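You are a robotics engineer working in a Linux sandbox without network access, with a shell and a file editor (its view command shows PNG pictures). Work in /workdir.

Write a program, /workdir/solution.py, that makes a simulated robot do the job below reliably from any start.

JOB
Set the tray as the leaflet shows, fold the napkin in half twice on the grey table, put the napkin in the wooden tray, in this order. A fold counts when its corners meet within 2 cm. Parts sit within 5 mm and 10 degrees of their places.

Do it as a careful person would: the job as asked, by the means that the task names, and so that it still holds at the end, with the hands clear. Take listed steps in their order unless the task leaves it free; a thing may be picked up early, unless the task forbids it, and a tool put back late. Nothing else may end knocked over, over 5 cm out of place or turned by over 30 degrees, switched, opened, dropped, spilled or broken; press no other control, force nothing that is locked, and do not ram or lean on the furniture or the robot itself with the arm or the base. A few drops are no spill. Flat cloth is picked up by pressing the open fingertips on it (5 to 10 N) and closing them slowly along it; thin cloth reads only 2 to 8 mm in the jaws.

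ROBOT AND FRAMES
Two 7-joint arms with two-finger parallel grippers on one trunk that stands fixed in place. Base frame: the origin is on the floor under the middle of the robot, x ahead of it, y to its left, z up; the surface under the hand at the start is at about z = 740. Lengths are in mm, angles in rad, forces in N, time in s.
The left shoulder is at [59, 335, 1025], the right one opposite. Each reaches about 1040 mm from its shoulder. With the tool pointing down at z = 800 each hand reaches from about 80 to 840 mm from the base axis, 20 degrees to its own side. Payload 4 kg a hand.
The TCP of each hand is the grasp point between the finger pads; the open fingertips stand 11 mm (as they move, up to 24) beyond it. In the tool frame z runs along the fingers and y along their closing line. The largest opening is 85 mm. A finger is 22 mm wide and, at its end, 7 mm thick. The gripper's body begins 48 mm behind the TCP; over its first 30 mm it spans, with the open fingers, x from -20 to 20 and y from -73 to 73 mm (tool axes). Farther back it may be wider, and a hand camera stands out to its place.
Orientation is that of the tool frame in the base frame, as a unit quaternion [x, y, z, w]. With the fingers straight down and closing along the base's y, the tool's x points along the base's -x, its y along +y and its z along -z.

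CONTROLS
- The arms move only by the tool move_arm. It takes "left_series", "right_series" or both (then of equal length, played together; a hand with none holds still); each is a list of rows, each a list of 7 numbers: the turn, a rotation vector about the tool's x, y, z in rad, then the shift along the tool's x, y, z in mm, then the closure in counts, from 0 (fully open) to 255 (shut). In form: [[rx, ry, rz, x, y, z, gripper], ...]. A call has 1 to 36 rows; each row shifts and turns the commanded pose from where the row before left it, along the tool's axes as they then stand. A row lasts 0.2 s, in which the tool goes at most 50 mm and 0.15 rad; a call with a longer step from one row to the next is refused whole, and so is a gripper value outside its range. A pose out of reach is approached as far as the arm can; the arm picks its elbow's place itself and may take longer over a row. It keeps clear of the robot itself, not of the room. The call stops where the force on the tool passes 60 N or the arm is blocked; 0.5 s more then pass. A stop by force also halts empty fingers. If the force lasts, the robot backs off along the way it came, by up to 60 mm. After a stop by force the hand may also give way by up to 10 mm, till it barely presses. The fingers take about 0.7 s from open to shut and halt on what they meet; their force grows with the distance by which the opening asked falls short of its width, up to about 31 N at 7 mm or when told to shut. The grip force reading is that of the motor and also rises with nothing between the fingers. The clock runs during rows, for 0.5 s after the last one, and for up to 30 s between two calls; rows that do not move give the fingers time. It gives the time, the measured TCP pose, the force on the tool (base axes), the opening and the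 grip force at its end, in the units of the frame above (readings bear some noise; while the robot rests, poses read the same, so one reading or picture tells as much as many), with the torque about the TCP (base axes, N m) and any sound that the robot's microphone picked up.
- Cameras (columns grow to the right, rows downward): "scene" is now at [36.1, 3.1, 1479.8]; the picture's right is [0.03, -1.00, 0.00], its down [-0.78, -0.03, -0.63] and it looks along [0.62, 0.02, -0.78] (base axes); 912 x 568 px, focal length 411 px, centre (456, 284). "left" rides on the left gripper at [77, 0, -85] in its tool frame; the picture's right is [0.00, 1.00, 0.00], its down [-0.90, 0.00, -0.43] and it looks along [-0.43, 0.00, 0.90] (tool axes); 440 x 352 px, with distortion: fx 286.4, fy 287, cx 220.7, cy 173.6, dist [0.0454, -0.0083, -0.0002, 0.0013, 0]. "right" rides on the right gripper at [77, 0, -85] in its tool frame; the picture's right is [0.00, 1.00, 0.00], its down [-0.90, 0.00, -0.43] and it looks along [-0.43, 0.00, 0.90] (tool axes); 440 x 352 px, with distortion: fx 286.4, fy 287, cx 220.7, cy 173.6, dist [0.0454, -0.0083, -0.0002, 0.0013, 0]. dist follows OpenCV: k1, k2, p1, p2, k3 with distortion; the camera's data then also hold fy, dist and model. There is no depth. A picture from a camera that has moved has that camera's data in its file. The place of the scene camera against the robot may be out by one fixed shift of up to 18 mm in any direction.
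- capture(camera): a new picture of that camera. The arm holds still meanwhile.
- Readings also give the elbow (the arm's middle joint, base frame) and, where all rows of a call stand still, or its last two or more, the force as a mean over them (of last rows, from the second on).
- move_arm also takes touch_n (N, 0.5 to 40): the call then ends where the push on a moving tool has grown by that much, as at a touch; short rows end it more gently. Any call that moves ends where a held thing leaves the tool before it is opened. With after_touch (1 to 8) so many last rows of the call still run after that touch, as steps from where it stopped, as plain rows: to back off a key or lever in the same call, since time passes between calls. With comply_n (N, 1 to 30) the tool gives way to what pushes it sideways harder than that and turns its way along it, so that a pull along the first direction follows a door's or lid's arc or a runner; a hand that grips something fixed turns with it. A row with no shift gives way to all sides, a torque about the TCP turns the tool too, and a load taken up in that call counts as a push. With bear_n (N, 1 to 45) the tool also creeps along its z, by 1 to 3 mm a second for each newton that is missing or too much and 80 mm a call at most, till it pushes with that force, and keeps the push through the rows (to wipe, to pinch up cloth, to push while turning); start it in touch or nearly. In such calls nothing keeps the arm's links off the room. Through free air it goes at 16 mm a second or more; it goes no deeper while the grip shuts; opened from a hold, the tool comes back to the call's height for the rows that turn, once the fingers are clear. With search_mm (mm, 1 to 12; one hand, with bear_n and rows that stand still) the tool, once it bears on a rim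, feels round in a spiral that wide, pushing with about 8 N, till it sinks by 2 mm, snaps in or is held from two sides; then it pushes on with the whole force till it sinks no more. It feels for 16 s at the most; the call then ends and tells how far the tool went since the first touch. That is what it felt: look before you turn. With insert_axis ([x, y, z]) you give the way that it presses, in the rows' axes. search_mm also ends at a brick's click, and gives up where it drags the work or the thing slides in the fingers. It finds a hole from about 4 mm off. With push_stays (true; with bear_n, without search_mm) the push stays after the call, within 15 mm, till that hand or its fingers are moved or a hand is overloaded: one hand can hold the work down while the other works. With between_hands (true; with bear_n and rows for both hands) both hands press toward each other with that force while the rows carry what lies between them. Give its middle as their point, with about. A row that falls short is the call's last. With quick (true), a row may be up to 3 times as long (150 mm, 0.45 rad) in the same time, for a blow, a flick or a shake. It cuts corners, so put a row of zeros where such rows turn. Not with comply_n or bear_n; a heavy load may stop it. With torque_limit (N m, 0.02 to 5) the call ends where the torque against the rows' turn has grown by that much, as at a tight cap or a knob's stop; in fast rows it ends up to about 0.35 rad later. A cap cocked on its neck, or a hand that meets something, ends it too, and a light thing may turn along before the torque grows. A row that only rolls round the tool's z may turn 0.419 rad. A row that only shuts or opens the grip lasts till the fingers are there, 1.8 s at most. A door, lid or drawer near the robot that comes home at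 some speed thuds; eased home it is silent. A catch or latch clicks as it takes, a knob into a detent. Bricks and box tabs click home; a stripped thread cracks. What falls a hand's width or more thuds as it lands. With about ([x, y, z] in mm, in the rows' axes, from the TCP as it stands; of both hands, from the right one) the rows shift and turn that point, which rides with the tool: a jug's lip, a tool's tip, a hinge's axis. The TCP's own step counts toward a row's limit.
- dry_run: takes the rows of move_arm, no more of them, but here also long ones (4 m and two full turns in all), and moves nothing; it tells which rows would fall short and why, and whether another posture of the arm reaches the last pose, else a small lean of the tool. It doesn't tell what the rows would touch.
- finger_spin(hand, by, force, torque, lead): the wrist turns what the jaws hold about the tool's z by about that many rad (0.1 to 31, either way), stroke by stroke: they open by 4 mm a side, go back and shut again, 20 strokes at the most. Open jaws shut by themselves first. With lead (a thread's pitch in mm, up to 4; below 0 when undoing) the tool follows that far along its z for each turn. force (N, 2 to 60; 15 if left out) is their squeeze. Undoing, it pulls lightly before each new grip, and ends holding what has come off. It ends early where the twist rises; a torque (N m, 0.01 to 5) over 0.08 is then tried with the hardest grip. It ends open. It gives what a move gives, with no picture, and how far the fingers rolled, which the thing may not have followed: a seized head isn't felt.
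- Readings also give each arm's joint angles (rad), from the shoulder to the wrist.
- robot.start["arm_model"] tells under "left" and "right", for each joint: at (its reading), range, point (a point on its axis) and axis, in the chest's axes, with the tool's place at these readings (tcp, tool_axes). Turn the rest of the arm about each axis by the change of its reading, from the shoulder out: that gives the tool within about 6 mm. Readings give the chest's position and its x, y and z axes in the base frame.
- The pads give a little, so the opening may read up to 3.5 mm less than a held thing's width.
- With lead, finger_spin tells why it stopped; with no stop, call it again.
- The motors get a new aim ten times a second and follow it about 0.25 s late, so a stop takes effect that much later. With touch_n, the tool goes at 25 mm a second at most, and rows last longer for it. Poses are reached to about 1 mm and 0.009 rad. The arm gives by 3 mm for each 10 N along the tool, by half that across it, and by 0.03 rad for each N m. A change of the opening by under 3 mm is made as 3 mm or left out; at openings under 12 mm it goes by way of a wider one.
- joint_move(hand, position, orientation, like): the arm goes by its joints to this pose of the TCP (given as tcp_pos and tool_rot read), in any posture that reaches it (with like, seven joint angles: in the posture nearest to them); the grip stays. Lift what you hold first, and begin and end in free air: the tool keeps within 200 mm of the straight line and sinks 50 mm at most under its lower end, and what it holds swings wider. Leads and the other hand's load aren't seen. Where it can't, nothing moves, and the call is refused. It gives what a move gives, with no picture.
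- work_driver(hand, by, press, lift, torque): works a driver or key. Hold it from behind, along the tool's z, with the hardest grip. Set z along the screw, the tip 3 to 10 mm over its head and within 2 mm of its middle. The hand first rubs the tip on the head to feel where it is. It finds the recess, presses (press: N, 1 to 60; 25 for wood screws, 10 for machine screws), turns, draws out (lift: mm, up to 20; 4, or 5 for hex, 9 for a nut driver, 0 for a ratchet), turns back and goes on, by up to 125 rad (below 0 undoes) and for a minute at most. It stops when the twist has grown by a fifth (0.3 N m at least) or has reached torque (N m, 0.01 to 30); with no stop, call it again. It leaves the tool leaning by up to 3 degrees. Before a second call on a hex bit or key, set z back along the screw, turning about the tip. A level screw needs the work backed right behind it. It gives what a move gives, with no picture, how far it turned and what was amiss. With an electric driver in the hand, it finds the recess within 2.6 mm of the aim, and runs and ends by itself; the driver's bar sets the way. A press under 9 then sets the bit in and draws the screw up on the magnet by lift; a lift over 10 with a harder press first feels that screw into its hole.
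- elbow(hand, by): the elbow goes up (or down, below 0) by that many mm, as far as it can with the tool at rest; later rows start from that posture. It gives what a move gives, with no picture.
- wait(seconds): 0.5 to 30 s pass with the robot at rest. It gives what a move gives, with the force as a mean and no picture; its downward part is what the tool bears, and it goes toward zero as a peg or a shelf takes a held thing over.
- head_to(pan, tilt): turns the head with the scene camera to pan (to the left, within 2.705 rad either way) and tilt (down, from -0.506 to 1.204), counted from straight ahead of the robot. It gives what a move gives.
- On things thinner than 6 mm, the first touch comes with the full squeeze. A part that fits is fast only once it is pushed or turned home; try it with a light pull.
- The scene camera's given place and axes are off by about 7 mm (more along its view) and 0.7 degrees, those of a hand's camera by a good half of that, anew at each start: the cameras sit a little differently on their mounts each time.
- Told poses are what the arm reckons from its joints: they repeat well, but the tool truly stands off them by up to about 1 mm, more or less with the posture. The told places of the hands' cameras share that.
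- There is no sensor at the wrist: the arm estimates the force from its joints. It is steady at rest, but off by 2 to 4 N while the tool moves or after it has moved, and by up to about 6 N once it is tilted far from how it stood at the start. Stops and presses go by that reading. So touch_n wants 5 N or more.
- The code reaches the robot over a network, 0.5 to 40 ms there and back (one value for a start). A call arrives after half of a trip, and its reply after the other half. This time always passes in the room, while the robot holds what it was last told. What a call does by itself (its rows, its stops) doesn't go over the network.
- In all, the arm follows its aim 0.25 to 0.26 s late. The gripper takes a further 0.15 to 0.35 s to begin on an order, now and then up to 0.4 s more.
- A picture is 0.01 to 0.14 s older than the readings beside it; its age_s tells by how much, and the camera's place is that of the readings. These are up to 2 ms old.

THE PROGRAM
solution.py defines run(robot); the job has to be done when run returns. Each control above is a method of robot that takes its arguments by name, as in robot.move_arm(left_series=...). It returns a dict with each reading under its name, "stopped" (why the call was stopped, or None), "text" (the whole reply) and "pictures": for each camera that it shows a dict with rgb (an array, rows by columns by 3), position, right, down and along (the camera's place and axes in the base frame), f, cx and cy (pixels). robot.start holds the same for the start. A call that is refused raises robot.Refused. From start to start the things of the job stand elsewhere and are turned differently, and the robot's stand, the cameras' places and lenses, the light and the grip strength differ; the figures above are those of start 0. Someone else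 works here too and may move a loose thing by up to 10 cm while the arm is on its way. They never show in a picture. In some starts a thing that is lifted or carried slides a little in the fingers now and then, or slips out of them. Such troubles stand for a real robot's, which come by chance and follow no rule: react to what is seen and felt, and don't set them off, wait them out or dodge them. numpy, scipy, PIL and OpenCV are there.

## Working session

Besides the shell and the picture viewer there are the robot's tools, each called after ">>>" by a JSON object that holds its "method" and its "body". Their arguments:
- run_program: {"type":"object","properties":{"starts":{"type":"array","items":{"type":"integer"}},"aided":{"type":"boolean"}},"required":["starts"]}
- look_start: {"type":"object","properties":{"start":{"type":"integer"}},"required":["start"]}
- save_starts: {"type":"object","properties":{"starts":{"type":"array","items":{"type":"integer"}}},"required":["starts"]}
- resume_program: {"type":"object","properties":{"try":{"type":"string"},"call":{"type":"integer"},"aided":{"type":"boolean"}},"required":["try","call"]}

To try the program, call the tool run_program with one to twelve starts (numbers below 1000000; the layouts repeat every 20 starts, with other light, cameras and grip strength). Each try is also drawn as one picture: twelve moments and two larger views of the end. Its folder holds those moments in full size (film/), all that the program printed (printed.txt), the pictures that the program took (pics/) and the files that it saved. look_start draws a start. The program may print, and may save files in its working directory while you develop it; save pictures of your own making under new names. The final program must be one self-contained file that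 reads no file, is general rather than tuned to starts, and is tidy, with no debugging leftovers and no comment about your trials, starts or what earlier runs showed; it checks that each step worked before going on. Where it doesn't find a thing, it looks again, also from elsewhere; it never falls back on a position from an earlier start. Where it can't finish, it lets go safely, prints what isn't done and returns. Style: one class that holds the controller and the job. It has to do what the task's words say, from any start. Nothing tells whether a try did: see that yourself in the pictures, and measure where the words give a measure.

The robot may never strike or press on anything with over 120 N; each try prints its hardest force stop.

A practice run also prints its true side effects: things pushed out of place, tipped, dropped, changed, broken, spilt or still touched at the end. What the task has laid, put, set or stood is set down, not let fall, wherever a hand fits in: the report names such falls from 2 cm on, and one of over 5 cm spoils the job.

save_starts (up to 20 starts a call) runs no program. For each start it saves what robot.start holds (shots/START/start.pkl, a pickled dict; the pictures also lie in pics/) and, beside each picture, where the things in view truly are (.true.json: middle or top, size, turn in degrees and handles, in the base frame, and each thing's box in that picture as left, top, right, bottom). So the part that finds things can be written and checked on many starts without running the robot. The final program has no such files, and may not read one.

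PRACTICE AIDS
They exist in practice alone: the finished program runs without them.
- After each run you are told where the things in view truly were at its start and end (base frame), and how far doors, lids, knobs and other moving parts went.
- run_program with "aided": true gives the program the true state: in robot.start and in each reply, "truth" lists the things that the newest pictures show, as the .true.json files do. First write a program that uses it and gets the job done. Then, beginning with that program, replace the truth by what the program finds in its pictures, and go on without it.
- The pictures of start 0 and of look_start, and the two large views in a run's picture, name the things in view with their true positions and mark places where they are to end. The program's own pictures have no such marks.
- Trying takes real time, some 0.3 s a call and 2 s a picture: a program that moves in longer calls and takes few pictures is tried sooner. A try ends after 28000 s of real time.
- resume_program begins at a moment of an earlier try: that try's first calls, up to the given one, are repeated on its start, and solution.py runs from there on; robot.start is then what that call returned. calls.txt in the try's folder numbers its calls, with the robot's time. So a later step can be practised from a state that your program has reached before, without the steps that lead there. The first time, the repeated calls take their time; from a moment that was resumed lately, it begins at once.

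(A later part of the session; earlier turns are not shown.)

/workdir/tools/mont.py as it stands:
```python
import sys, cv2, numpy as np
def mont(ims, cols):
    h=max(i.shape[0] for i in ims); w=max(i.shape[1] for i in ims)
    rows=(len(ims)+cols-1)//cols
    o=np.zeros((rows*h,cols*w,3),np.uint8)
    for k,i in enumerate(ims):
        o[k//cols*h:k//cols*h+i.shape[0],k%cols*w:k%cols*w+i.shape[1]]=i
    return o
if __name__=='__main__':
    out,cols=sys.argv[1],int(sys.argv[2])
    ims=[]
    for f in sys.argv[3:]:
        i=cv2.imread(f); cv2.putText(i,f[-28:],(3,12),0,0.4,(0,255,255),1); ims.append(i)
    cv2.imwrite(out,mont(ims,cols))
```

```bash
cd /workdir; ls; ls exp tools; cat tools/base.py; cat tools/mk.sh
```

```text
exp
pics
runs
shots
solution.py
start0
tools
view
exp:
e1.py
e10.py
e11.py
e2.py
e3.py
e4.py
e5.py
e6.py
e7.py
e8.py
e9.py

tools:
base.py
cl.sh
cloth.py
crop.py
hang.py
logs.sh
mk.sh
mont.py
rect.py
sheet.py
st.py
import time, pickle, os
import numpy as np, cv2
from scipy.spatial.transform import Rotation as Rot
Z=np.array([0,0,1.0]); HS=('left','right')
SH={'left':np.array([59,335,1025.]),'right':np.array([59,-335,1025.])}
START=int(os.getcwd().split('start')[-1].split('_')[0]) if 'start' in os.getcwd() else 0
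VAR=START//20
def log(*a):
    with open('log.txt','a') as f: print(*a,file=f)
def unit(v): v=np.array(v,float); return v/np.linalg.norm(v)
def head(v): return np.arctan2(v[1],v[0])
def wrap(a): return (a+np.pi)%(2*np.pi)-np.pi
def cnt(w): return float(np.clip(3*(85-w),0,255))
def tip(w): return 11+np.sqrt(56.8**2-(37-(85-w)/2)**2)-43
def tool(yaw, lean=0.0, side=0.0):
    c,s=np.cos(yaw),np.sin(yaw)
    return np.array([[c,s,0],[s,-c,0],[0,0,-1.0]])@Rot.from_rotvec([side,lean,0]).as_matrix()
def angles(R):
    up=R.T@-Z; ax=np.cross(up,Z); n=np.linalg.norm(ax)
    rv=ax/n*np.arctan2(n,up[2]) if n>1e-9 else np.zeros(3)
    R0=R@Rot.from_rotvec(-rv).as_matrix()
    return np.array([head(R0[:,0]),rv[1],rv[0]])
def lean_to(R,d,a):
    return Rot.from_rotvec(unit(np.cross(Z,[d[0],d[1],0]))*a).as_matrix()@R
def reachable(h,p,R,lim=722):
    """lean R toward the shoulder just as far as needed"""
    for a in np.arange(0,1.0,0.02):
        R1=lean_to(R,SH[h]-p,a)
        if np.linalg.norm(p-309*R1[:,2]-SH[h])<lim: break
    return R1
class Halt(Exception): pass
class Base:
    def __init__(s, robot):
        s.r=robot; s.last=robot.start; s.grip={}; s.chunk=36; s.ey=0; s.loose=False
        for h in HS:
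            w=s.last[h+'_gripper_width']; s.grip[h]=255 if s.last[h+'_gripper_force']>10 else cnt(w)
    def pose(s,h):
        return np.array(s.last[h+'_tcp_pos'],float), Rot.from_quat(s.last[h+'_tool_rot']).as_matrix()
    def state(s,h,p,R,g):
        a=angles(R); psi=head(p-SH[h]); a[0]=psi+wrap(a[0]-psi)
        return np.array([*p,*a,g])
    def move(s,step=25,turn=0.12,**kw):
        ways={h:kw.pop(h) for h in HS if h in kw}; st={}
        for h,way in ways.items():
            p,R=s.pose(h); g=s.grip[h]; st[h]=[s.state(h,p,R,g)]
            for w in way:
                w=list(w)+[None]*3
                p=p if w[0] is None else np.array(w[0],float); R=R if w[1] is None else w[1]; g=g if w[2] is None else w[2]
                st[h].append(s.state(h,p,R,g))
            s.grip[h]=g
        rows={h:[] for h in ways}
        for i in range(len(next(iter(ways.values())))):
            k=1
            for h in ways:
                d=st[h][i+1]-st[h][i]; w=ways[h][i]
                k=max(k,int(np.ceil(max(np.linalg.norm(d[:3])/step,np.linalg.norm(d[3:6])/turn))),w[3] if len(w)>3 else 1)
            for h in ways:
                S=np.linspace(st[h][i],st[h][i+1],k+1)
                for a,b in zip(S,S[1:]):
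                    Ra,Rb=tool(*a[3:6]),tool(*b[3:6])
                    rows[h].append([float(v) for v in (*Rot.from_matrix(Ra.T@Rb).as_rotvec(),*(Ra.T@(b[:3]-a[:3])),b[6])])
        n=len(next(iter(rows.values())))
        for i in range(0,n,s.chunk):
            s.last=s.r.move_arm(**{h+'_series':v[i:i+s.chunk] for h,v in rows.items()},**kw)
            s.ey=max(s.ey,s.last['left_elbow'][1])
            if s.last['stopped'] and 'left the tool' in s.last['stopped'] and (s.loose or min(s.grip[h] for h in ways)<200):
                log('  (left the tool)'); return s.move(step,turn,**ways,**kw)
            if s.last['stopped']:
                log('  stopped:',s.last['stopped'][:150])
                if 'touch_n' not in kw: s.show('halt'); raise Halt()
                break
        for h in ways:
            e=np.linalg.norm(s.pose(h)[0]-st[h][-1][:3])
            if e>10 and not kw: log('  SHORT',h,np.round(s.pose(h)[0]-st[h][-1][:3]),[l[:160] for l in s.last['text'].split('\n') if 'row' in l])
        return s.last
    def go(s,h,*way,**kw): return s.move(**{h:way},**kw)
    def show(s,tag='',hs=HS,q=False):
        L=s.last
        ey,s.ey=s.ey,0
        log(tag,'t',L['clock'],'EY%.0f'%ey,*[f"{h[0]} {np.round(L[h+'_tcp_pos']).astype(int).tolist()} Fz{L[h+'_force'][2]} w{L[h+'_gripper_width']} ey{L[h+'_elbow'][1]:.0f}"+(f" q{np.round(L[h+'_joint angles'],1).tolist()}" if q else '') for h in hs])
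    def snap(s,cam,tag):
        r=s.r.capture(camera=cam); pic=r['pictures'][cam]
        pickle.dump(dict(pic=pic,last={k:v for k,v in s.last.items() if k!='pictures'},truth=r.get('truth')),open(tag+'.pkl','wb'))
        cv2.imwrite(tag+'.png',pic['rgb'][:,:,::-1])
        return r
    def truth(s,name,r=None):
        return [t for t in (r or s.r.start)['truth'] if t['name']==name]
def nap(b,tag,cam='scene',quiet=False):
    r=b.snap(cam,tag); n=[t for t in r['truth'] if t['name']=='napkin']
    if n:
        C=np.array(n[0]['own_corners'])
        if not quiet: log(tag,str(C.astype(int).tolist()).replace(' ',''),'top',n[0]['top_z'],'open',n[0]['lies_open'],*['d%d%d %.0f'%(i,j,np.linalg.norm(C[i]-C[j])) for i,j in((0,1),(3,2),(0,3),(1,2),(0,2),(1,3)) if np.linalg.norm(C[i]-C[j])<70])
        return C
def run(robot):
    t=time.time(); b=Base(robot)
    try: main(b)
    except Halt: pass
    log('real',round(time.time()-t)); robot.head_to(pan=-2.5,tilt=-0.3)
def pinch(b,hs,w,f=7,scoop=None,slow=False):
    al=lambda *w,**kw: b.move(**{h:w for h in hs},**kw)
    al((None,None,None,5),bear_n=f)
    end=5 if slow else 13; ws=list(np.linspace(w,end,int((w-end)//4)+1))+[3]; way={}
    for h in hs:
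        way[h]=[]; p=b.pose(h)[0]
        for x0,x in zip(ws,ws[1:]):
            if scoop is not None: p=p+scoop*(x0-x)/2*(0.6 if x==3 else 1); way[h].append((p,None,None,1))
            way[h].append((None,None,cnt(x) if x>3 else 255,1))
        way[h].append((None,None,None,2))
    b.move(**way,bear_n=f)
#!/bin/bash
cat /workdir/tools/base.py /workdir/tools/cloth.py $1 > /workdir/solution.py
```

```bash
cd /workdir; cat tools/cloth.py; cat exp/e9.py
```

```text
GHOST=False; TZ=740
def flat(v): return np.array([v[0],v[1],0.0])
def perp(v): return np.array([-v[1],v[0],0.0])
def along(a): return np.array([np.cos(a),np.sin(a),0.0])
def tilted(R,l):
    return Rot.from_rotvec(np.cross(Z,flat(l))).as_matrix()@R
def reach(h,pt,R0,l=(0,0,0),d=None,lim=712,w=0):
    """pose for fingertip point pt"""
    d=unit(flat(SH[h]-pt) if d is None else d)
    for a in np.arange(0,1.2,0.02):
        R=tilted(R0,np.array(l,float)+a*d)
        p=pt-tip(w)*R[:,2]
        if np.linalg.norm(p-309*R[:,2]-SH[h])<lim: break
    return p,R
def posture(h,p,R):
    W=p-309*R[:,2]-SH[h]; d=min(np.linalg.norm(W),733); az=head(W); sg=1 if h=='right' else -1
    q2=np.arctan2(np.hypot(*W[:2]),W[2])-np.arccos((420.8**2+d*d-314.3**2)/(2*420.8*d)); q4=np.arccos((d*d-420.8**2-314.3**2)/(2*420.8*314.3))
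    a,q6,g=(Rot.from_euler('ZY',[az,q2+q4]).inv()*Rot.from_matrix(R)).as_euler('ZYZ')
    if abs(a)>2.2: a,q6,g=wrap(a+np.pi),-q6,g+np.pi
    return [float(x) for x in (sg*az,q2,0,q4,-sg*a,q6,sg*wrap(np.pi-g))]
def swing(b,h,p,R,g=None):
    p=np.array(p,float); like=posture(h,p,R)
    b.last=b.r.joint_move(hand=h,position=p.tolist(),orientation=Rot.from_matrix(R).as_quat().tolist(),like=like)
    if b.last['stopped']: log('  stopped: swing',b.last['stopped']); raise Halt()
    d=np.array(b.last[h+'_joint angles'])-like
    if abs(d).max()>0.25: log('  like',h,np.round(like,1),np.round(d,1))
    if g is not None and abs(g-b.grip[h])>5: b.go(h,(None,None,g,1))
def park(b,*hs):
    for h in hs: swing(b,h,[740,SH[h][1],1140],tool(0,0.95))
def lid_away(b):
    c=np.array(b.truth('mustard lid')[0]['centre']); t=b.truth('breakfast tray')[0]; a=np.radians(t['yaw'])
    jobs=[(c,752,np.array(t['centre'])+along(a)*135,773,12)]
    for e in b.truth('boiled egg'):
        if e['centre'][2]<770 and e['centre'][1]>100: jobs.append((np.array(e['centre']),755,np.array(t['centre'])+along(a)*58+perp(along(a))*5,765,43))
    for c,z,q,zq,w in jobs:
        R=tool(head(c-SH['right']),0.3); p=np.array([c[0],c[1],z])-tip(w)*R[:,2]
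        b.go('right',(p+Z*80,R,cnt(w+25)),(p,),(None,None,cnt(w-8),4),(p+Z*100,),step=35)
        R=tool(0,0.3); p=np.array([q[0],q[1],zq])-tip(w)*R[:,2]
        b.go('right',(p+Z*80,R),(p,),(None,None,cnt(w+25),4),(p+Z*100,),step=35)
    aside(b); b.show('lid')
def aside(b):
    swing(b,'right',[450,-250,950],tool(0,0.2))
def order(C):
    """near-right, far-right, far-left, near-left indices"""
    d=C-C.mean(0); i=int(np.argmin(d[:,0]+d[:,1])); o=np.argsort(wrap(np.arctan2(d[:,1],d[:,0])-head(d[i])+0.1)%(2*np.pi)); return o
def predrag(b,K,goal,yaw):
    c=flat(K.mean(0)); a0=head(K[1]+K[2]-K[0]-K[3]); best=None; w=50; h='left'
    for r in [(-125,y) for y in range(-110,70,10)]+[(x,-125) for x in range(-110,30,10)]:
        at=lambda c,a:c+r[0]*along(a)+r[1]*perp(along(a)); d=at(goal,yaw)-at(c,a0); a=a0
        for i in range(10): a+=np.cross(at(0,a),d/10)[2]/(116**2+r[0]**2+r[1]**2)
        cost=abs(a-yaw)-0.1*unit(at(0,a0))@unit(d)
        if best is None or cost<best[0]: best=cost,r,at(c,a0),d,a
    _,r,m,d,a=best; m=m+TZ*Z; log('drag',r,d.round(),np.degrees([a0,a]).round())
    p,R=reach(h,m+Z*8,tool(a0),w=w)
    swing(b,h,p+Z*110,R,cnt(w)); b.go(h,(p,),(None,None,None,1),step=35)
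    b.go(h,(None,None,None,4),bear_n=6); g=b.pose(h)[0]+d
    b.go(h,(g,Rot.from_rotvec(Z*(a-a0)).as_matrix()@R),step=10,turn=0.03,bear_n=6); b.show('dragged')
    b.go(h,(g+Z*110,))
def take(b,tag,P,R0,L,w,f,D={},**kw):
    G={}
    for h in HS:
        p,R=reach(h,P[h]+Z*7,R0[h],L[h],D.get(h),w=w); G[h]=(p+Z*11*abs(R[2,0]),R)
    swing(b,'left',G['left'][0]+Z*100,G['left'][1])
    p,R=G['right']; swing(b,'right',p+[0,-130,120],R)
    b.move(left=[(G['left'][0]+Z*30,None,cnt(w)),(G['left'][0],),(None,None,None,1)],right=[(p+Z*40,None,cnt(w)),(p,),(None,None,None,1)])
    if not GHOST: pinch(b,HS,w,f,**kw)
    b.show(tag+' shut %s'%[round(float(np.arccos(-G[h][1][2,2])),2) for h in HS])
def path(b,P,R0,L,u,pts,D={},**kw):
    b.move(**{h:[reach(h,P[h]+u*s+Z*z,R0[h],L[h]+u*(a[h] if isinstance(a,dict) else a),D.get(h)) for s,z,a in pts] for h in HS},**kw)
def lay(b,tag,P,R0,L,u,H,end,back,D={},lean=0.25,a0=0):
    path(b,P,R0,L,u,[(20-back,H,a0),(70-back,H-35,a0),(end-20,22,lean),(end,8,lean)],D,step=12); b.show(tag+' down')
    b.move(**{h:[(None,None,cnt(30),1)] for h in HS})
    path(b,P,R0,L,u,[(end+20,50,lean),(end+20,90,lean)],D,step=20)
def gaps(tag,C,pairs,u,v):
    log(tag,'GAP',*['%d%d(u%+.0f v%+.0f)%.0f'%(i,j,(C[i]-C[j])@u,(C[i]-C[j])@v,np.linalg.norm(C[i]-C[j])) for i,j in pairs])
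def view(b,tag,c):
    if b.pose('right')[0][1]>-200:
        p,R=b.pose('right'); b.go('right',(p+[0,-120,40],),step=40); aside(b)
    swing(b,'left',*reach('left',np.array([min(c[0],680)-20,min(c[1],280),880]),tool(0,0.44)),0); b.show(tag+' view')
    return nap(b,tag,'left')
def fold1(b,C,o,w=45,f=8,bias=0,share=0):
    K=C[o]; near=(K[0]+K[3])/2; far=(K[1]+K[2])/2; v=unit(flat(far-near)); m=(near+far)/2; half=np.linalg.norm(far-near)/2
    v=unit(v*(1-share)+share*unit(perp(K[0]+K[1]-K[2]-K[3]))); u=-perp(v); near,far=m-v*half,m+v*half
    P={'right':flat(near)+v*15+TZ*Z+u*bias,'left':flat(far)-v*15+TZ*Z+u*bias}
    R0={'right':tool(head(v)),'left':tool(head(v))}; L={'left':np.zeros(3),'right':np.zeros(3)}
    take(b,'f1',P,R0,L,w,f,D={'right':-v,'left':-v})
    P={'right':P['right']-v*2,'left':P['left']+v*2}; H=152-w/2; a=dict(left=0.1,right=0.55)
    path(b,P,R0,L,u,[(0,30,dict(left=0,right=0.15)),(0,H+25,a),(-75,H+25,a)],step=15); b.show('f1 up')
    if not GHOST: nap(b,'f1up',quiet=True)
    lay(b,'f1',P,R0,L,u,H,112,75,a0=a)
    C1=view(b,'f1end',(near+far)/2+u*50)
    if GHOST: C1=C.copy(); C1[o[[0,3]]]=near-u*18; C1[o[[1,2]]]=far-u*18
    gaps('f1',C1[o],((0,3),(1,2)),u,v)
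    return C1
def fold2(b,C,o,w=50,f=9,ins=16,ln=0.2,bias=0,insr=None,slow=False):
    K=C[o]; near=(K[0]+K[3])/2; far=(K[1]+K[2])/2; u=unit(flat(near-far)); v=-perp(u); m=flat(near+far)/2+TZ*Z+u*bias
    P={'left':m-v*ins,'right':m-v*(149-(insr or 16))}
    R0={'left':tool(head(v)),'right':tool(head(-v))}; L={'left':v*ln,'right':-v*ln}
    take(b,'f2',P,R0,L,w,f,slow=slow,D={'left':v,'right':-v})
    P={'right':P['right']-v*2,'left':P['left']+v*2}; H=152-w/2
    path(b,P,R0,L,u,[(0,30,0),(0,H+25,0),(-95,H+25,0)],step=15); b.show('f2 up')
    if not GHOST: nap(b,'f2up',quiet=True)
    lay(b,'f2',P,R0,L,u,H,92,95)
    C1=view(b,'f2end',m-v*75+u*30)
    if GHOST: C1=C*0+m-u*40
    gaps('f2',C1[o],((0,3),(1,2),(0,1),(3,2),(0,2),(3,1)),u,v)
    return C1,u,v
def carry(b,C,o,u,v,t,w=45,f=8,ins=17,out=6,scoop=True,far=False,ln=0.2,slow=False):
    K=flat(C.mean(0))+TZ*Z; m=K+u*(148+out-w/2) if not far else K-u*(out+4-w/2)
    P={'left':m-v*ins,'right':m-v*(149-17)}
    R0={'left':tool(head(v)),'right':tool(head(-v))}; L={'left':v*ln,'right':-v*ln}
    take(b,'c',P,R0,L,w,f,scoop=(u if far else -u) if scoop else None,slow=slow,D={'left':v,'right':-v})
    H=148+out-w+6 if scoop else 148+out-w/2-8
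    path(b,P,R0,L,u,[(-20,30,0),(-80,H+10,0),(-80,H+100,0)] if not far else [(20,30,0),(60,H+10,0),(60,H+100,0)],step=15); b.show('c up')
    if not GHOST: nap(b,'cup',quiet=True)
    c=flat(t['top'])+Z*(TZ+8); X=along(np.radians(t['yaw'])); v2=X*np.sign(X[1]); u2=perp(v2)
    c=c-X*8; half=np.linalg.norm(P['left']-P['right'])/2+2
    P={'left':c+v2*half-u2*70,'right':c-v2*half-u2*70}; R0={'left':tool(head(v2)),'right':tool(head(-v2))}
    L={'left':v2*(0.1 if X[1]>0 else 0.3),'right':-v2*(0.3 if X[1]>0 else 0.05)}
    D={'left':u2+0.5*v2,'right':u2}
    path(b,P,R0,L,u2,[(40,H+92,0),(-10,H+25,0)],D,step=20); b.show('c over')
    if not GHOST: nap(b,'cover',quiet=True)
    lay(b,'c',P,R0,L,u2,H,H+8,15,D)
    p,R=b.pose('left'); b.go('left',(p+[0,100,60],),step=40); swing(b,'left',[500,250,1000],tool(0,0.3))
    swing(b,'right',*reach('right',c+Z*140+u2*20,tool(0,0.44)),0); b.show('c end')
    if GHOST: return
    C=nap(b,'cend','right'); gaps('c',C[o],((0,3),(1,2),(0,1),(3,2),(0,2),(3,1)),u2,v2); log('corner at',np.round([(C.mean(0)-c)@u2,(C.mean(0)-c)@v2]))
def prepare(b,C,front,hy):
    o=order(C); K=C[o]; near=(K[0]+K[3])/2; yaw=0.04
    y=min(near[1],hy+165); x=max(front+20,min(near[0],59-15+np.sqrt(695**2-(y+335)**2))); goal=np.array([x,y,0]); log('goal',goal.round(),'from',near.round())
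    v=along(yaw); c=goal+v*152; predrag(b,K,c,yaw)
    C1=view(b,'n1',c)
    if GHOST: C1=C.copy(); C1[o]=[c+151*(i*v+j*perp(v)) for i,j in((-1,-1),(1,-1),(1,1),(-1,1))]
    return C1,o
def begin(b):
    park(b,'left'); aside(b); b.show('park',q=True); lid_away(b)
    return prepare(b,nap(b,'n0'),b.truth('grey table')[0]['top'][0]-345,b.truth('pulp holder')[0]['centre'][1]+70)
def order_of(run):
    d=pickle.load(open(f'/workdir/runs/{run}/n0.pkl','rb')); return order(np.array([t for t in d['truth'] if t['name']=='napkin'][0]['own_corners']))

def carry1(b,C,o,u,v,t,mid,w=45,f=8,out=6):
    h='right'; K=flat(C.mean(0))+TZ*Z; d=u if mid else unit(u-v); Ln=148 if mid else 205
    m=K+d*(Ln+out-w/2)-(v*74 if mid else 0); R0=tool(head(perp(d)*np.sign(perp(d)[0]+0.01*(-perp(d)[1])))) if not mid else tool(head(-v))
    park(b,'left'); ax=flat(R0[:,0]); p,R=reach(h,m+Z*7,R0,d=ax*np.sign(ax@(SH[h]-m)),w=w)
    swing(b,h,p+Z*100,R); b.go(h,(p+Z*30,None,cnt(w)),(p,),(None,None,None,1)); pinch(b,[h],w,f); b.show('c shut')
    H=Ln+out-w/2-8; pt=lambda P,R0,d,s,z,a:reach(h,P+d*s+Z*z,R0,d*a)
    b.go(h,pt(m,R0,d,-20,30,0),pt(m,R0,d,-Ln*0.6,H+10,0),pt(m,R0,d,-Ln*0.6,H+90,0),step=15); b.snap('scene','cup')
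    c=flat(t['top'])+Z*(TZ+8); X=along(np.radians(t['yaw'])); v2=X*np.sign(X[1]); u2=perp(v2); d2=u2 if mid else unit(u2-v2)
    R2=Rot.from_rotvec(Z*wrap(head(d2)-head(d))).as_matrix()@R0; P=c-d2*(Ln/2-4)
    b.go(h,pt(P,R2,d2,40,H+85,0),pt(P,R2,d2,-10,H+25,0),step=20); b.snap('scene','cover')
    b.go(h,*[pt(P,R2,d2,*x) for x in [(5,H,0),(55,H-35,0),(H-12,22,0.25),(H+8,8,0.25)]],step=12)
    b.go(h,(None,None,cnt(30),1)); b.go(h,pt(P,R2,d2,H+28,50,0.25),pt(P,R2,d2,H+28,110,0.25),step=20)
    swing(b,h,*reach(h,c+Z*140+u2*20,tool(0,0.44)),0); nap(b,'cend',h)
def jog(b,C,u,v,tag,depth=20):
    h='left'; K=flat(C.mean(0))+TZ*Z; d=unit(u-v); m=K+d*depth; p,R=reach(h,m+Z*7,tool(head(d)),w=85)
    swing(b,h,p+Z*100,R,0); b.go(h,(p,),(None,None,None,1)); b.go(h,(None,None,None,5),bear_n=5)
    b.go(h,*[(None,None,cnt(x),1) for x in np.arange(80,2*(depth+11)-12,-4)],bear_n=5); b.snap(h,tag+'in')
    b.go(h,(b.pose(h)[0]+Z*100,)); return view(b,tag,K+d*100)
F=[dict(),dict(slow=True),dict(ins=12),dict(w=44,f=12,ins=14,ln=0.14)]
S=[0,1,3,4,6,7,8,11,12,13,14,17]
def main(b):
    k=S.index(START%20); p2=F[k%4]; cv=k//3; log('PAR',p2,'C',cv)
    C,o=begin(b)
    C=fold1(b,C,o)
    C,u,v=fold2(b,C,o,**p2); t=b.truth('wooden tray')[0]
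    if cv<2: carry1(b,C,o,u,v,t,cv==1)
    elif cv==2: carry(b,C,o,u,v,t,out=8,scoop=False,far=True)
    else: C=jog(b,C,u,v,'jog'); carry(b,C,o,u,v,t,ins=16)
```

```bash
cd /workdir; ls runs | tail -30; cat runs/017_start6/log.txt; cat runs/017_start7/log.txt; cat tools/st.py tools/crop.py; python3 tools/st.py 017
```

```text
015_start1
015_start11
015_start12
015_start13
015_start14
015_start3
016_start0
016_start1
016_start11
016_start12
016_start13
016_start14
016_start17
016_start3
016_start4
016_start6
016_start7
016_start8
017_start0
017_start1
017_start11
017_start12
017_start13
017_start14
017_start17
017_start3
017_start4
017_start6
017_start7
017_start8
PAR {} C 1
park t 17.3 EY0 l [740, 335, 1140] Fz0.8 w85.1 ey338 q[-0.0, 0.3, 0.0, 1.6, -0.1, 0.3, 0.1] r [450, -250, 950] Fz-1.2 w85.1 ey-317 q[0.2, 0.2, -0.0, 2.0, 0.1, 0.8, -0.3]
lid t 31.2 EY338 l [740, 335, 1140] Fz0.8 w85.1 ey338 r [450, -250, 950] Fz-0.5 w36.8 ey-315
n0 [[354,503,741],[357,200,741],[661,197,741],[658,500,741]] top 742.0 open 1.0
goal [313. 306.   0.] from [356. 352. 741.]
drag (-125, -90) [-38. -44.   0.] [-1.  2.]
dragged t 39.5 EY309 l [344, 217, 762] Fz5.0 w50.4 ey244 r [450, -250, 950] Fz-1.4 w36.8 ey-315
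n1 view t 44.5 EY323 l [434, 280, 902] Fz0.5 w85.1 ey323 r [450, -250, 950] Fz-1.2 w36.8 ey-315
n1 [[314,467,741],[328,164,741],[632,173,741],[617,476,741]] top 742.0 open 1.0
f1 shut [0.0, 0.0] t 60.1 EY334 l [611, 324, 765] Fz7.3 w2.1 ey334 r [336, 318, 766] Fz8.0 w2.1 ey36
f1 up t 64.0 EY346 l [609, 396, 913] Fz0.4 w2.1 ey346 r [331, 376, 908] Fz-1.0 w1.6 ey-56
f1 down t 69.2 EY197 l [615, 206, 772] Fz0.6 w2.1 ey197 r [337, 198, 771] Fz-1.2 w1.6 ey-75
f1end view t 80.9 EY316 l [443, 270, 902] Fz0.0 w85.1 ey316 r [450, -250, 950] Fz-0.8 w29.7 ey-313
f1end [[318,340,741],[328,336,741],[626,341,741],[622,345,741]] top 753.0 open 0.52 d01 11 d32 6
f1 GAP 03(u+4 v+10)11 12(u+4 v+4)6
f2 shut [0.2, 0.2] t 105.2 EY378 l [476, 327, 767] Fz9.4 w3.9 ey378 r [477, 210, 767] Fz8.9 w2.3 ey-55
f2 up t 109.3 EY353 l [569, 330, 912] Fz0.4 w3.7 ey353 r [566, 203, 908] Fz-2.3 w2.3 ey-79
f2 down t 114.6 EY487 l [380, 327, 778] Fz0.8 w3.7 ey487 r [380, 198, 774] Fz1.1 w2.8 ey-30
  stopped: stopped in row 2 (left hand): the arm was blocked; the commanded pose is now the measured one
halt t 117.8 EY484 l [373, 328, 782] Fz2.0 w29.7 ey484 r [377, 198, 780] Fz-1.4 w30.4 ey-32
real 544
PAR {'slow': True} C 1
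park t 16.5 EY0 l [740, 335, 1140] Fz-2.1 w85.1 ey336 q[-0.0, 0.3, 0.0, 1.6, -0.1, 0.3, 0.1] r [450, -250, 950] Fz1.6 w85.1 ey-317 q[0.2, 0.2, -0.0, 2.0, 0.1, 0.8, -0.3]
lid t 31.5 EY336 l [740, 335, 1140] Fz-1.3 w85.1 ey336 r [450, -250, 950] Fz2.2 w37.5 ey-318
n0 [[586,436,741],[538,137,741],[838,84,741],[885,382,741]] top 742.0 open 1.0
goal [439. 237.   0.] from [562. 286. 741.]
drag (-125, 0) [-123.  -44.    0.] [-10.   3.]
dragged t 42.0 EY314 l [468, 239, 762] Fz7.5 w50.8 ey267 r [450, -251, 950] Fz2.0 w37.5 ey-318
n1 view t 47.0 EY293 l [560, 242, 902] Fz-2.0 w85.1 ey293 r [450, -250, 950] Fz2.2 w37.5 ey-318
n1 [[432,389,741],[449,86,741],[753,98,741],[735,400,741]] top 742.0 open 1.0
f1 shut [0.0, 0.0] t 66.0 EY299 l [731, 249, 765] Fz9.2 w4.4 ey299 r [455, 238, 766] Fz9.1 w3.9 ey-11
f1 up t 70.1 EY315 l [727, 321, 910] Fz-1.2 w2.1 ey315 r [451, 300, 909] Fz-0.2 w2.1 ey-109
f1 down t 75.3 EY175 l [734, 130, 772] Fz0.2 w2.1 ey175 r [458, 119, 773] Fz2.4 w2.1 ey-132
f1end view t 86.9 EY276 l [564, 194, 903] Fz-1.1 w85.1 ey276 r [450, -250, 950] Fz0.8 w29.9 ey-317
f1end [[439,260,741],[445,256,741],[748,269,741],[743,271,741]] top 752.0 open 0.53 d01 7 d32 5
f1 GAP 03(u+4 v+6)7 12(u+2 v+5)5
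f2 shut [0.2, 0.2] t 110.3 EY328 l [597, 250, 767] Fz9.4 w8.5 ey325 r [599, 130, 767] Fz8.9 w5.3 ey-103
f2 up t 114.5 EY324 l [688, 259, 908] Fz-1.5 w3.2 ey324 r [689, 125, 908] Fz1.5 w4.4 ey-137
f2 down t 119.8 EY362 l [498, 252, 776] Fz5.4 w3.7 ey362 r [501, 121, 773] Fz4.2 w3.2 ey-81
f2end view t 135.2 EY363 l [536, 188, 902] Fz-1.3 w85.1 ey274 r [450, -250, 950] Fz1.4 w29.9 ey-316
f2end [[627,265,741],[637,252,741],[636,274,741],[628,279,741]] top 771.0 open 0.28 d01 16 d32 9 d03 14 d12 22 d02 13 d13 28
f2 GAP 03(u-9 v-13)16 12(u-8 v-5)9 01(u-0 v-22)22 32(u+2 v-14)14 02(u-8 v-27)28 31(u+9 v-9)13
c shut t 157.2 EY340 l [740, 335, 1140] Fz-0.7 w85.1 ey340 r [505, 190, 766] Fz9.0 w6.9 ey-35
cend [[778,27,749],[786,17,749],[788,30,749],[781,28,751]] top 768.0 open 0.28 d01 13 d32 8 d03 4 d12 13 d02 10 d13 12
real 703
import sys,glob,pickle,numpy as np,os,re
sys.argv+=[]
def order(C):
    d=C-C.mean(0); i=int(np.argmin(d[:,0]+d[:,1])); w=lambda a:(a+np.pi)%(2*np.pi)-np.pi
    return np.argsort(w(np.arctan2(d[:,1],d[:,0])-np.arctan2(d[i,1],d[i,0])+0.1)%(2*np.pi))
def cor(f):
    if not os.path.exists(f): return None,None
    d=pickle.load(open(f,'rb')); n=[t for t in d['truth'] if t['name']=='napkin']
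    return (np.array(n[0]['own_corners']),n[0]) if n else (None,None)
out=[]
for d in sorted(glob.glob('/workdir/runs/%03d_*'%int(sys.argv[1]))):
    T=open(d+'/log.txt').read(); par=re.search('PAR (.*)',T); s=(par.group(1).replace(' ','') if par else '')+' s'+d.split('start')[-1]
    C0=cor(d+'/n0.pkl')[0]
    if C0 is not None:
        o=order(C0); C,_=cor(d+'/f1end.pkl')
        if C is not None: C=C[o]; s+=' f1 %d,%d %d,%d'%(*(C[3]-C[0])[:2],*(C[2]-C[1])[:2])
        for n,tag in (('f2end','f2'),('jog','j'),('cend','c')):
            C,t=cor(f'{d}/{n}.pkl')
            if C is None: continue
            C=C[o]; m=max(np.linalg.norm(a-b) for a in C for b in C); r=C-C[0]
            w=re.search(r'\n'+tag+r' shut.*? w([\d.]+).*? w([\d.]+)',T) if tag else None
            s+=' |%s %s %s'%(tag,'%s/%s'%w.groups() if w else '',' '.join('%d,%d'%tuple(x[:2]) for x in r[1:]))+(' M%d z%d'%(m,t['top_z']-740) if tag else '')
    for l in T.split('\n'):
        if re.search('stopped|like',l): s+=' !'+l[11:80]
    out.append(s)
print('\n'.join(sorted(out)))
import sys,glob; sys.path.insert(0,'/workdir/tools')
from mont import mont
import cv2,os
cols=int(sys.argv[1]); sc=float(sys.argv[2]); x0,y0,x1,y1=map(int,sys.argv[3].split(',')); ims=[]
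for g in sys.argv[4:]:
    for f in sorted(glob.glob('/workdir/runs/'+g+'.png')):
        i=cv2.resize(cv2.imread(f)[y0:y1,x0:x1],None,fx=sc,fy=sc,interpolation=cv2.INTER_CUBIC); cv2.putText(i,f.split('start')[-1][:-4],(3,14),0,0.45,(0,255,255),1); ims.append(i)
cv2.imwrite('/workdir/view/a.png',mont(ims,cols))
{'ins':12}C0 s3 f1 -9,5 -6,4 |f2 3.6/7.2 1,25 -25,30 -9,15 M39 z20 |c 85.2/5.6 36,-28 11,-12 -22,13 M71 z29
{'ins':12}C2 s8 f1 -9,4 -5,5 |f2 2.5/3.2 2,7 -15,19 -8,12 M24 z23 |c 4.0/2.5 17,-151 -123,-39 -33,15 M182 z58
{'ins':12}C3 s14 f1 -10,4 -6,3 |f2 9.3/4.0 10,23 -40,73 -35,55 M83 z21 |j  9,22 -34,68 -30,49 M76 z21 |c 4.0/0.0 1,-1 -39,38 -25,28 M62 z42
{'slow':True}C0 s1 f1 -11,6 -6,4 |f2 6.0/8.8 3,12 -3,14 -53,17 M56 z29 |c 85.2/0.0 3,12 -3,13 -48,16 M51 z25
{'slow':True}C1 s7 f1 -6,4 -5,2 |f2 8.5/5.3 -1,22 -9,27 -10,13 M28 z31 |c 85.1/6.9 2,13 -5,11 -8,10 M13 z28
{'slow':True}C3 s13 f1 -9,6 -5,3 |f2 4.1/7.6 0,10 -10,21 -10,16 M23 z26 |j  -1,12 -6,19 -9,16 M19 z23 !stopped in row 10 (left hand): the held thing left the tool; the comm
{'w':44,'f':12,'ins':14,'ln':0.14}C1 s4 f1 -10,4 -5,5 |f2 4.7/4.3 90,7 31,95 32,85 M105 z30 |c 85.0/7.2 7,31 21,126 -8,98 M127 z58
{'w':44,'f':12,'ins':14,'ln':0.14}C2 s11 f1 -9,5 -4,4 |f2 2.5/6.0 48,33 41,77 19,95 M96 z33 |c 1.5/4.8 16,32 -30,117 32,105 M120 z51
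{'w':44,'f':12,'ins':14,'ln':0.14}C3 s17 f1 -12,1 -11,10 |f2 5.3/4.8 11,15 -6,27 -5,18 M27 z20 |j  7,19 -5,28 -5,17 M28 z17 |c 4.8/6.5 3,15 -19,26 -1,9 M32 z28
{}C0 s0 f1 -10,6 -7,6 |f2 4.4/8.5 2,14 -7,24 -11,8 M25 z21 |c 85.2/4.8 35,-19 -1,7 -31,-4 M67 z38
{}C1 s6 f1 -10,4 -4,4 !stopped in row 2 (left hand): the arm was blocked; the commanded pose
{}C2 s12 f1 -9,6 -6,5 |f2 4.8/8.4 0,14 -15,21 -15,17 M25 z22 |c 4.3/4.3 14,-97 -98,-9 -74,2 M145 z68
```

```bash
cd /workdir; ls runs/017_start7 runs/017_start7/film; cat shots/0/pics/000_scene.true.json | head -c 6000
```

```text
runs/017_start7:
calls.txt
cend.pkl
cend.png
cover.pkl
cover.png
cup.pkl
cup.png
f1end.pkl
f1end.png
f1up.pkl
f1up.png
f2end.pkl
f2end.png
f2up.pkl
f2up.png
film
film.png
log.txt
n0.pkl
n0.png
n1.pkl
n1.png
pics
printed.txt
solution.py

runs/017_start7/film:
00_0s.png
01_16s.png
02_32s.png
03_44s.png
04_56s.png
05_75s.png
06_87s.png
07_115s.png
08_131s.png
09_147s.png
10_166s.png
11_183s.png
{"time_s": 0.0, "things": [{"name": "breakfast tray", "centre": [717.0, -252.0, 751.0], "size": [380.0, 230.0, 22.0], "yaw": 100.0, "tilt": 0, "foot_top_z": [740.0, 762.0], "box": [490, 213, 674, 301]}, {"name": "egg cup", "centre": [463.0, -140.0, 758.0], "size": [48.0, 48.0, 36.0], "yaw": 90.0, "tilt": 0, "foot_top_z": [740.0, 776.0], "box": [530, 327, 555, 355]}, {"name": "boiled egg", "centre": [499.0, 12.0, 772.0], "size": [43.0, 43.0, 56.0], "yaw": 90.0, "tilt": 0, "foot_top_z": [744.0, 800.0], "box": [455, 310, 476, 333]}, {"name": "egg cup", "centre": [531.0, -153.0, 758.0], "size": [48.0, 48.0, 36.0], "yaw": 90.0, "tilt": 0, "foot_top_z": [740.0, 776.0], "box": [533, 300, 557, 327]}, {"name": "boiled egg", "centre": [499.0, -62.0, 772.0], "size": [43.0, 43.0, 56.0], "yaw": 90.0, "tilt": 0, "foot_top_z":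 [744.0, 800.0], "box": [491, 311, 512, 334]}, {"name": "egg spoon", "centre": [493.0, -227.0, 748.0], "size": [22.0, 105.0, 16.0], "yaw": -84.0, "tilt": 0, "foot_top_z": [740.0, 756.0], "box": [571, 312, 592, 357]}, {"name": "egg spoon", "centre": [472.0, -289.0, 748.0], "size": [22.0, 105.0, 16.0], "yaw": 102.0, "tilt": 0, "foot_top_z": [740.0, 756.0], "box": [600, 319, 628, 366]}, {"name": "salt pot", "centre": [469.0, -373.0, 768.0], "size": [30.0, 30.0, 57.0], "yaw": -24.0, "tilt": 0, "foot_top_z": [740.0, 797.0], "box": [647, 326, 672, 352]}, {"name": "pepper pot", "centre": [415.0, -359.0, 768.0], "size": [30.0, 30.0, 57.0], "yaw": 13.0, "tilt": 0, "foot_top_z": [740.0, 797.0], "box": [647, 350, 674, 377]}, {"name": "mustard pot", "centre": [536.0, -370.0, 757.0], "size": [35.0, 35.0, 34.0], "yaw": -4.0, "tilt": 0, "foot_top_z": [740.0, 774.0], "box": [638, 303, 659, 324]}, {"name": "mustard lid", "centre": [480.0, 159.0, 754.0], "size": [35.0, 35.0, 28.0], "yaw": 70.0, "tilt": 0, "foot_top_z": [740.0, 768.0], "box": [386, 326, 403, 342]}, {"name": "napkin", "centre": [710.0, 268.0, 740.0], "corners": [[528.0, 395.0, 741.0], [582.0, 97.0, 741.0], [882.0, 146.0, 741.0], [827.0, 444.0, 741.0]], "top_z": 742.0, "own_corners": [[528.0, 395.0, 741.0], [582.0, 97.0, 741.0], [882.0, 146.0, 741.0], [827.0, 444.0, 741.0]], "lies_open": 1.0, "box": [289, 207, 428, 314]}, {"name": "grey table", "top": [747.0, 34.0, 740.0], "size": [907.0, 690.0], "yaw": 90.0}, {"name": "wooden tray", "top": [731.0, -330.0, 748.0], "size": [202.0, 212.0], "yaw": 100.0}, {"name": "pulp holder", "centre": [499.0, -25.0, 749.0], "size": [132.0, 60.0, 18.0], "yaw": 90.0, "tilt": 0, "foot_top_z": [740.0, 758.0], "box": [451, 313, 516, 343]}]}
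```

```bash
cd /workdir; python3 tools/crop.py 4 1 0,0,440,352 '017_start7/f1end' '017_start7/f2end' '017_start7/cend' '017_start0/f2end' '017_start13/f2end' '017_start12/f2end' '017_start8/f2end' '017_start17/f2end' '017_start1/f2end' '017_start3/f2end' '017_start14/f2end' '017_start4/f2end'
```

```text
(no output)
```

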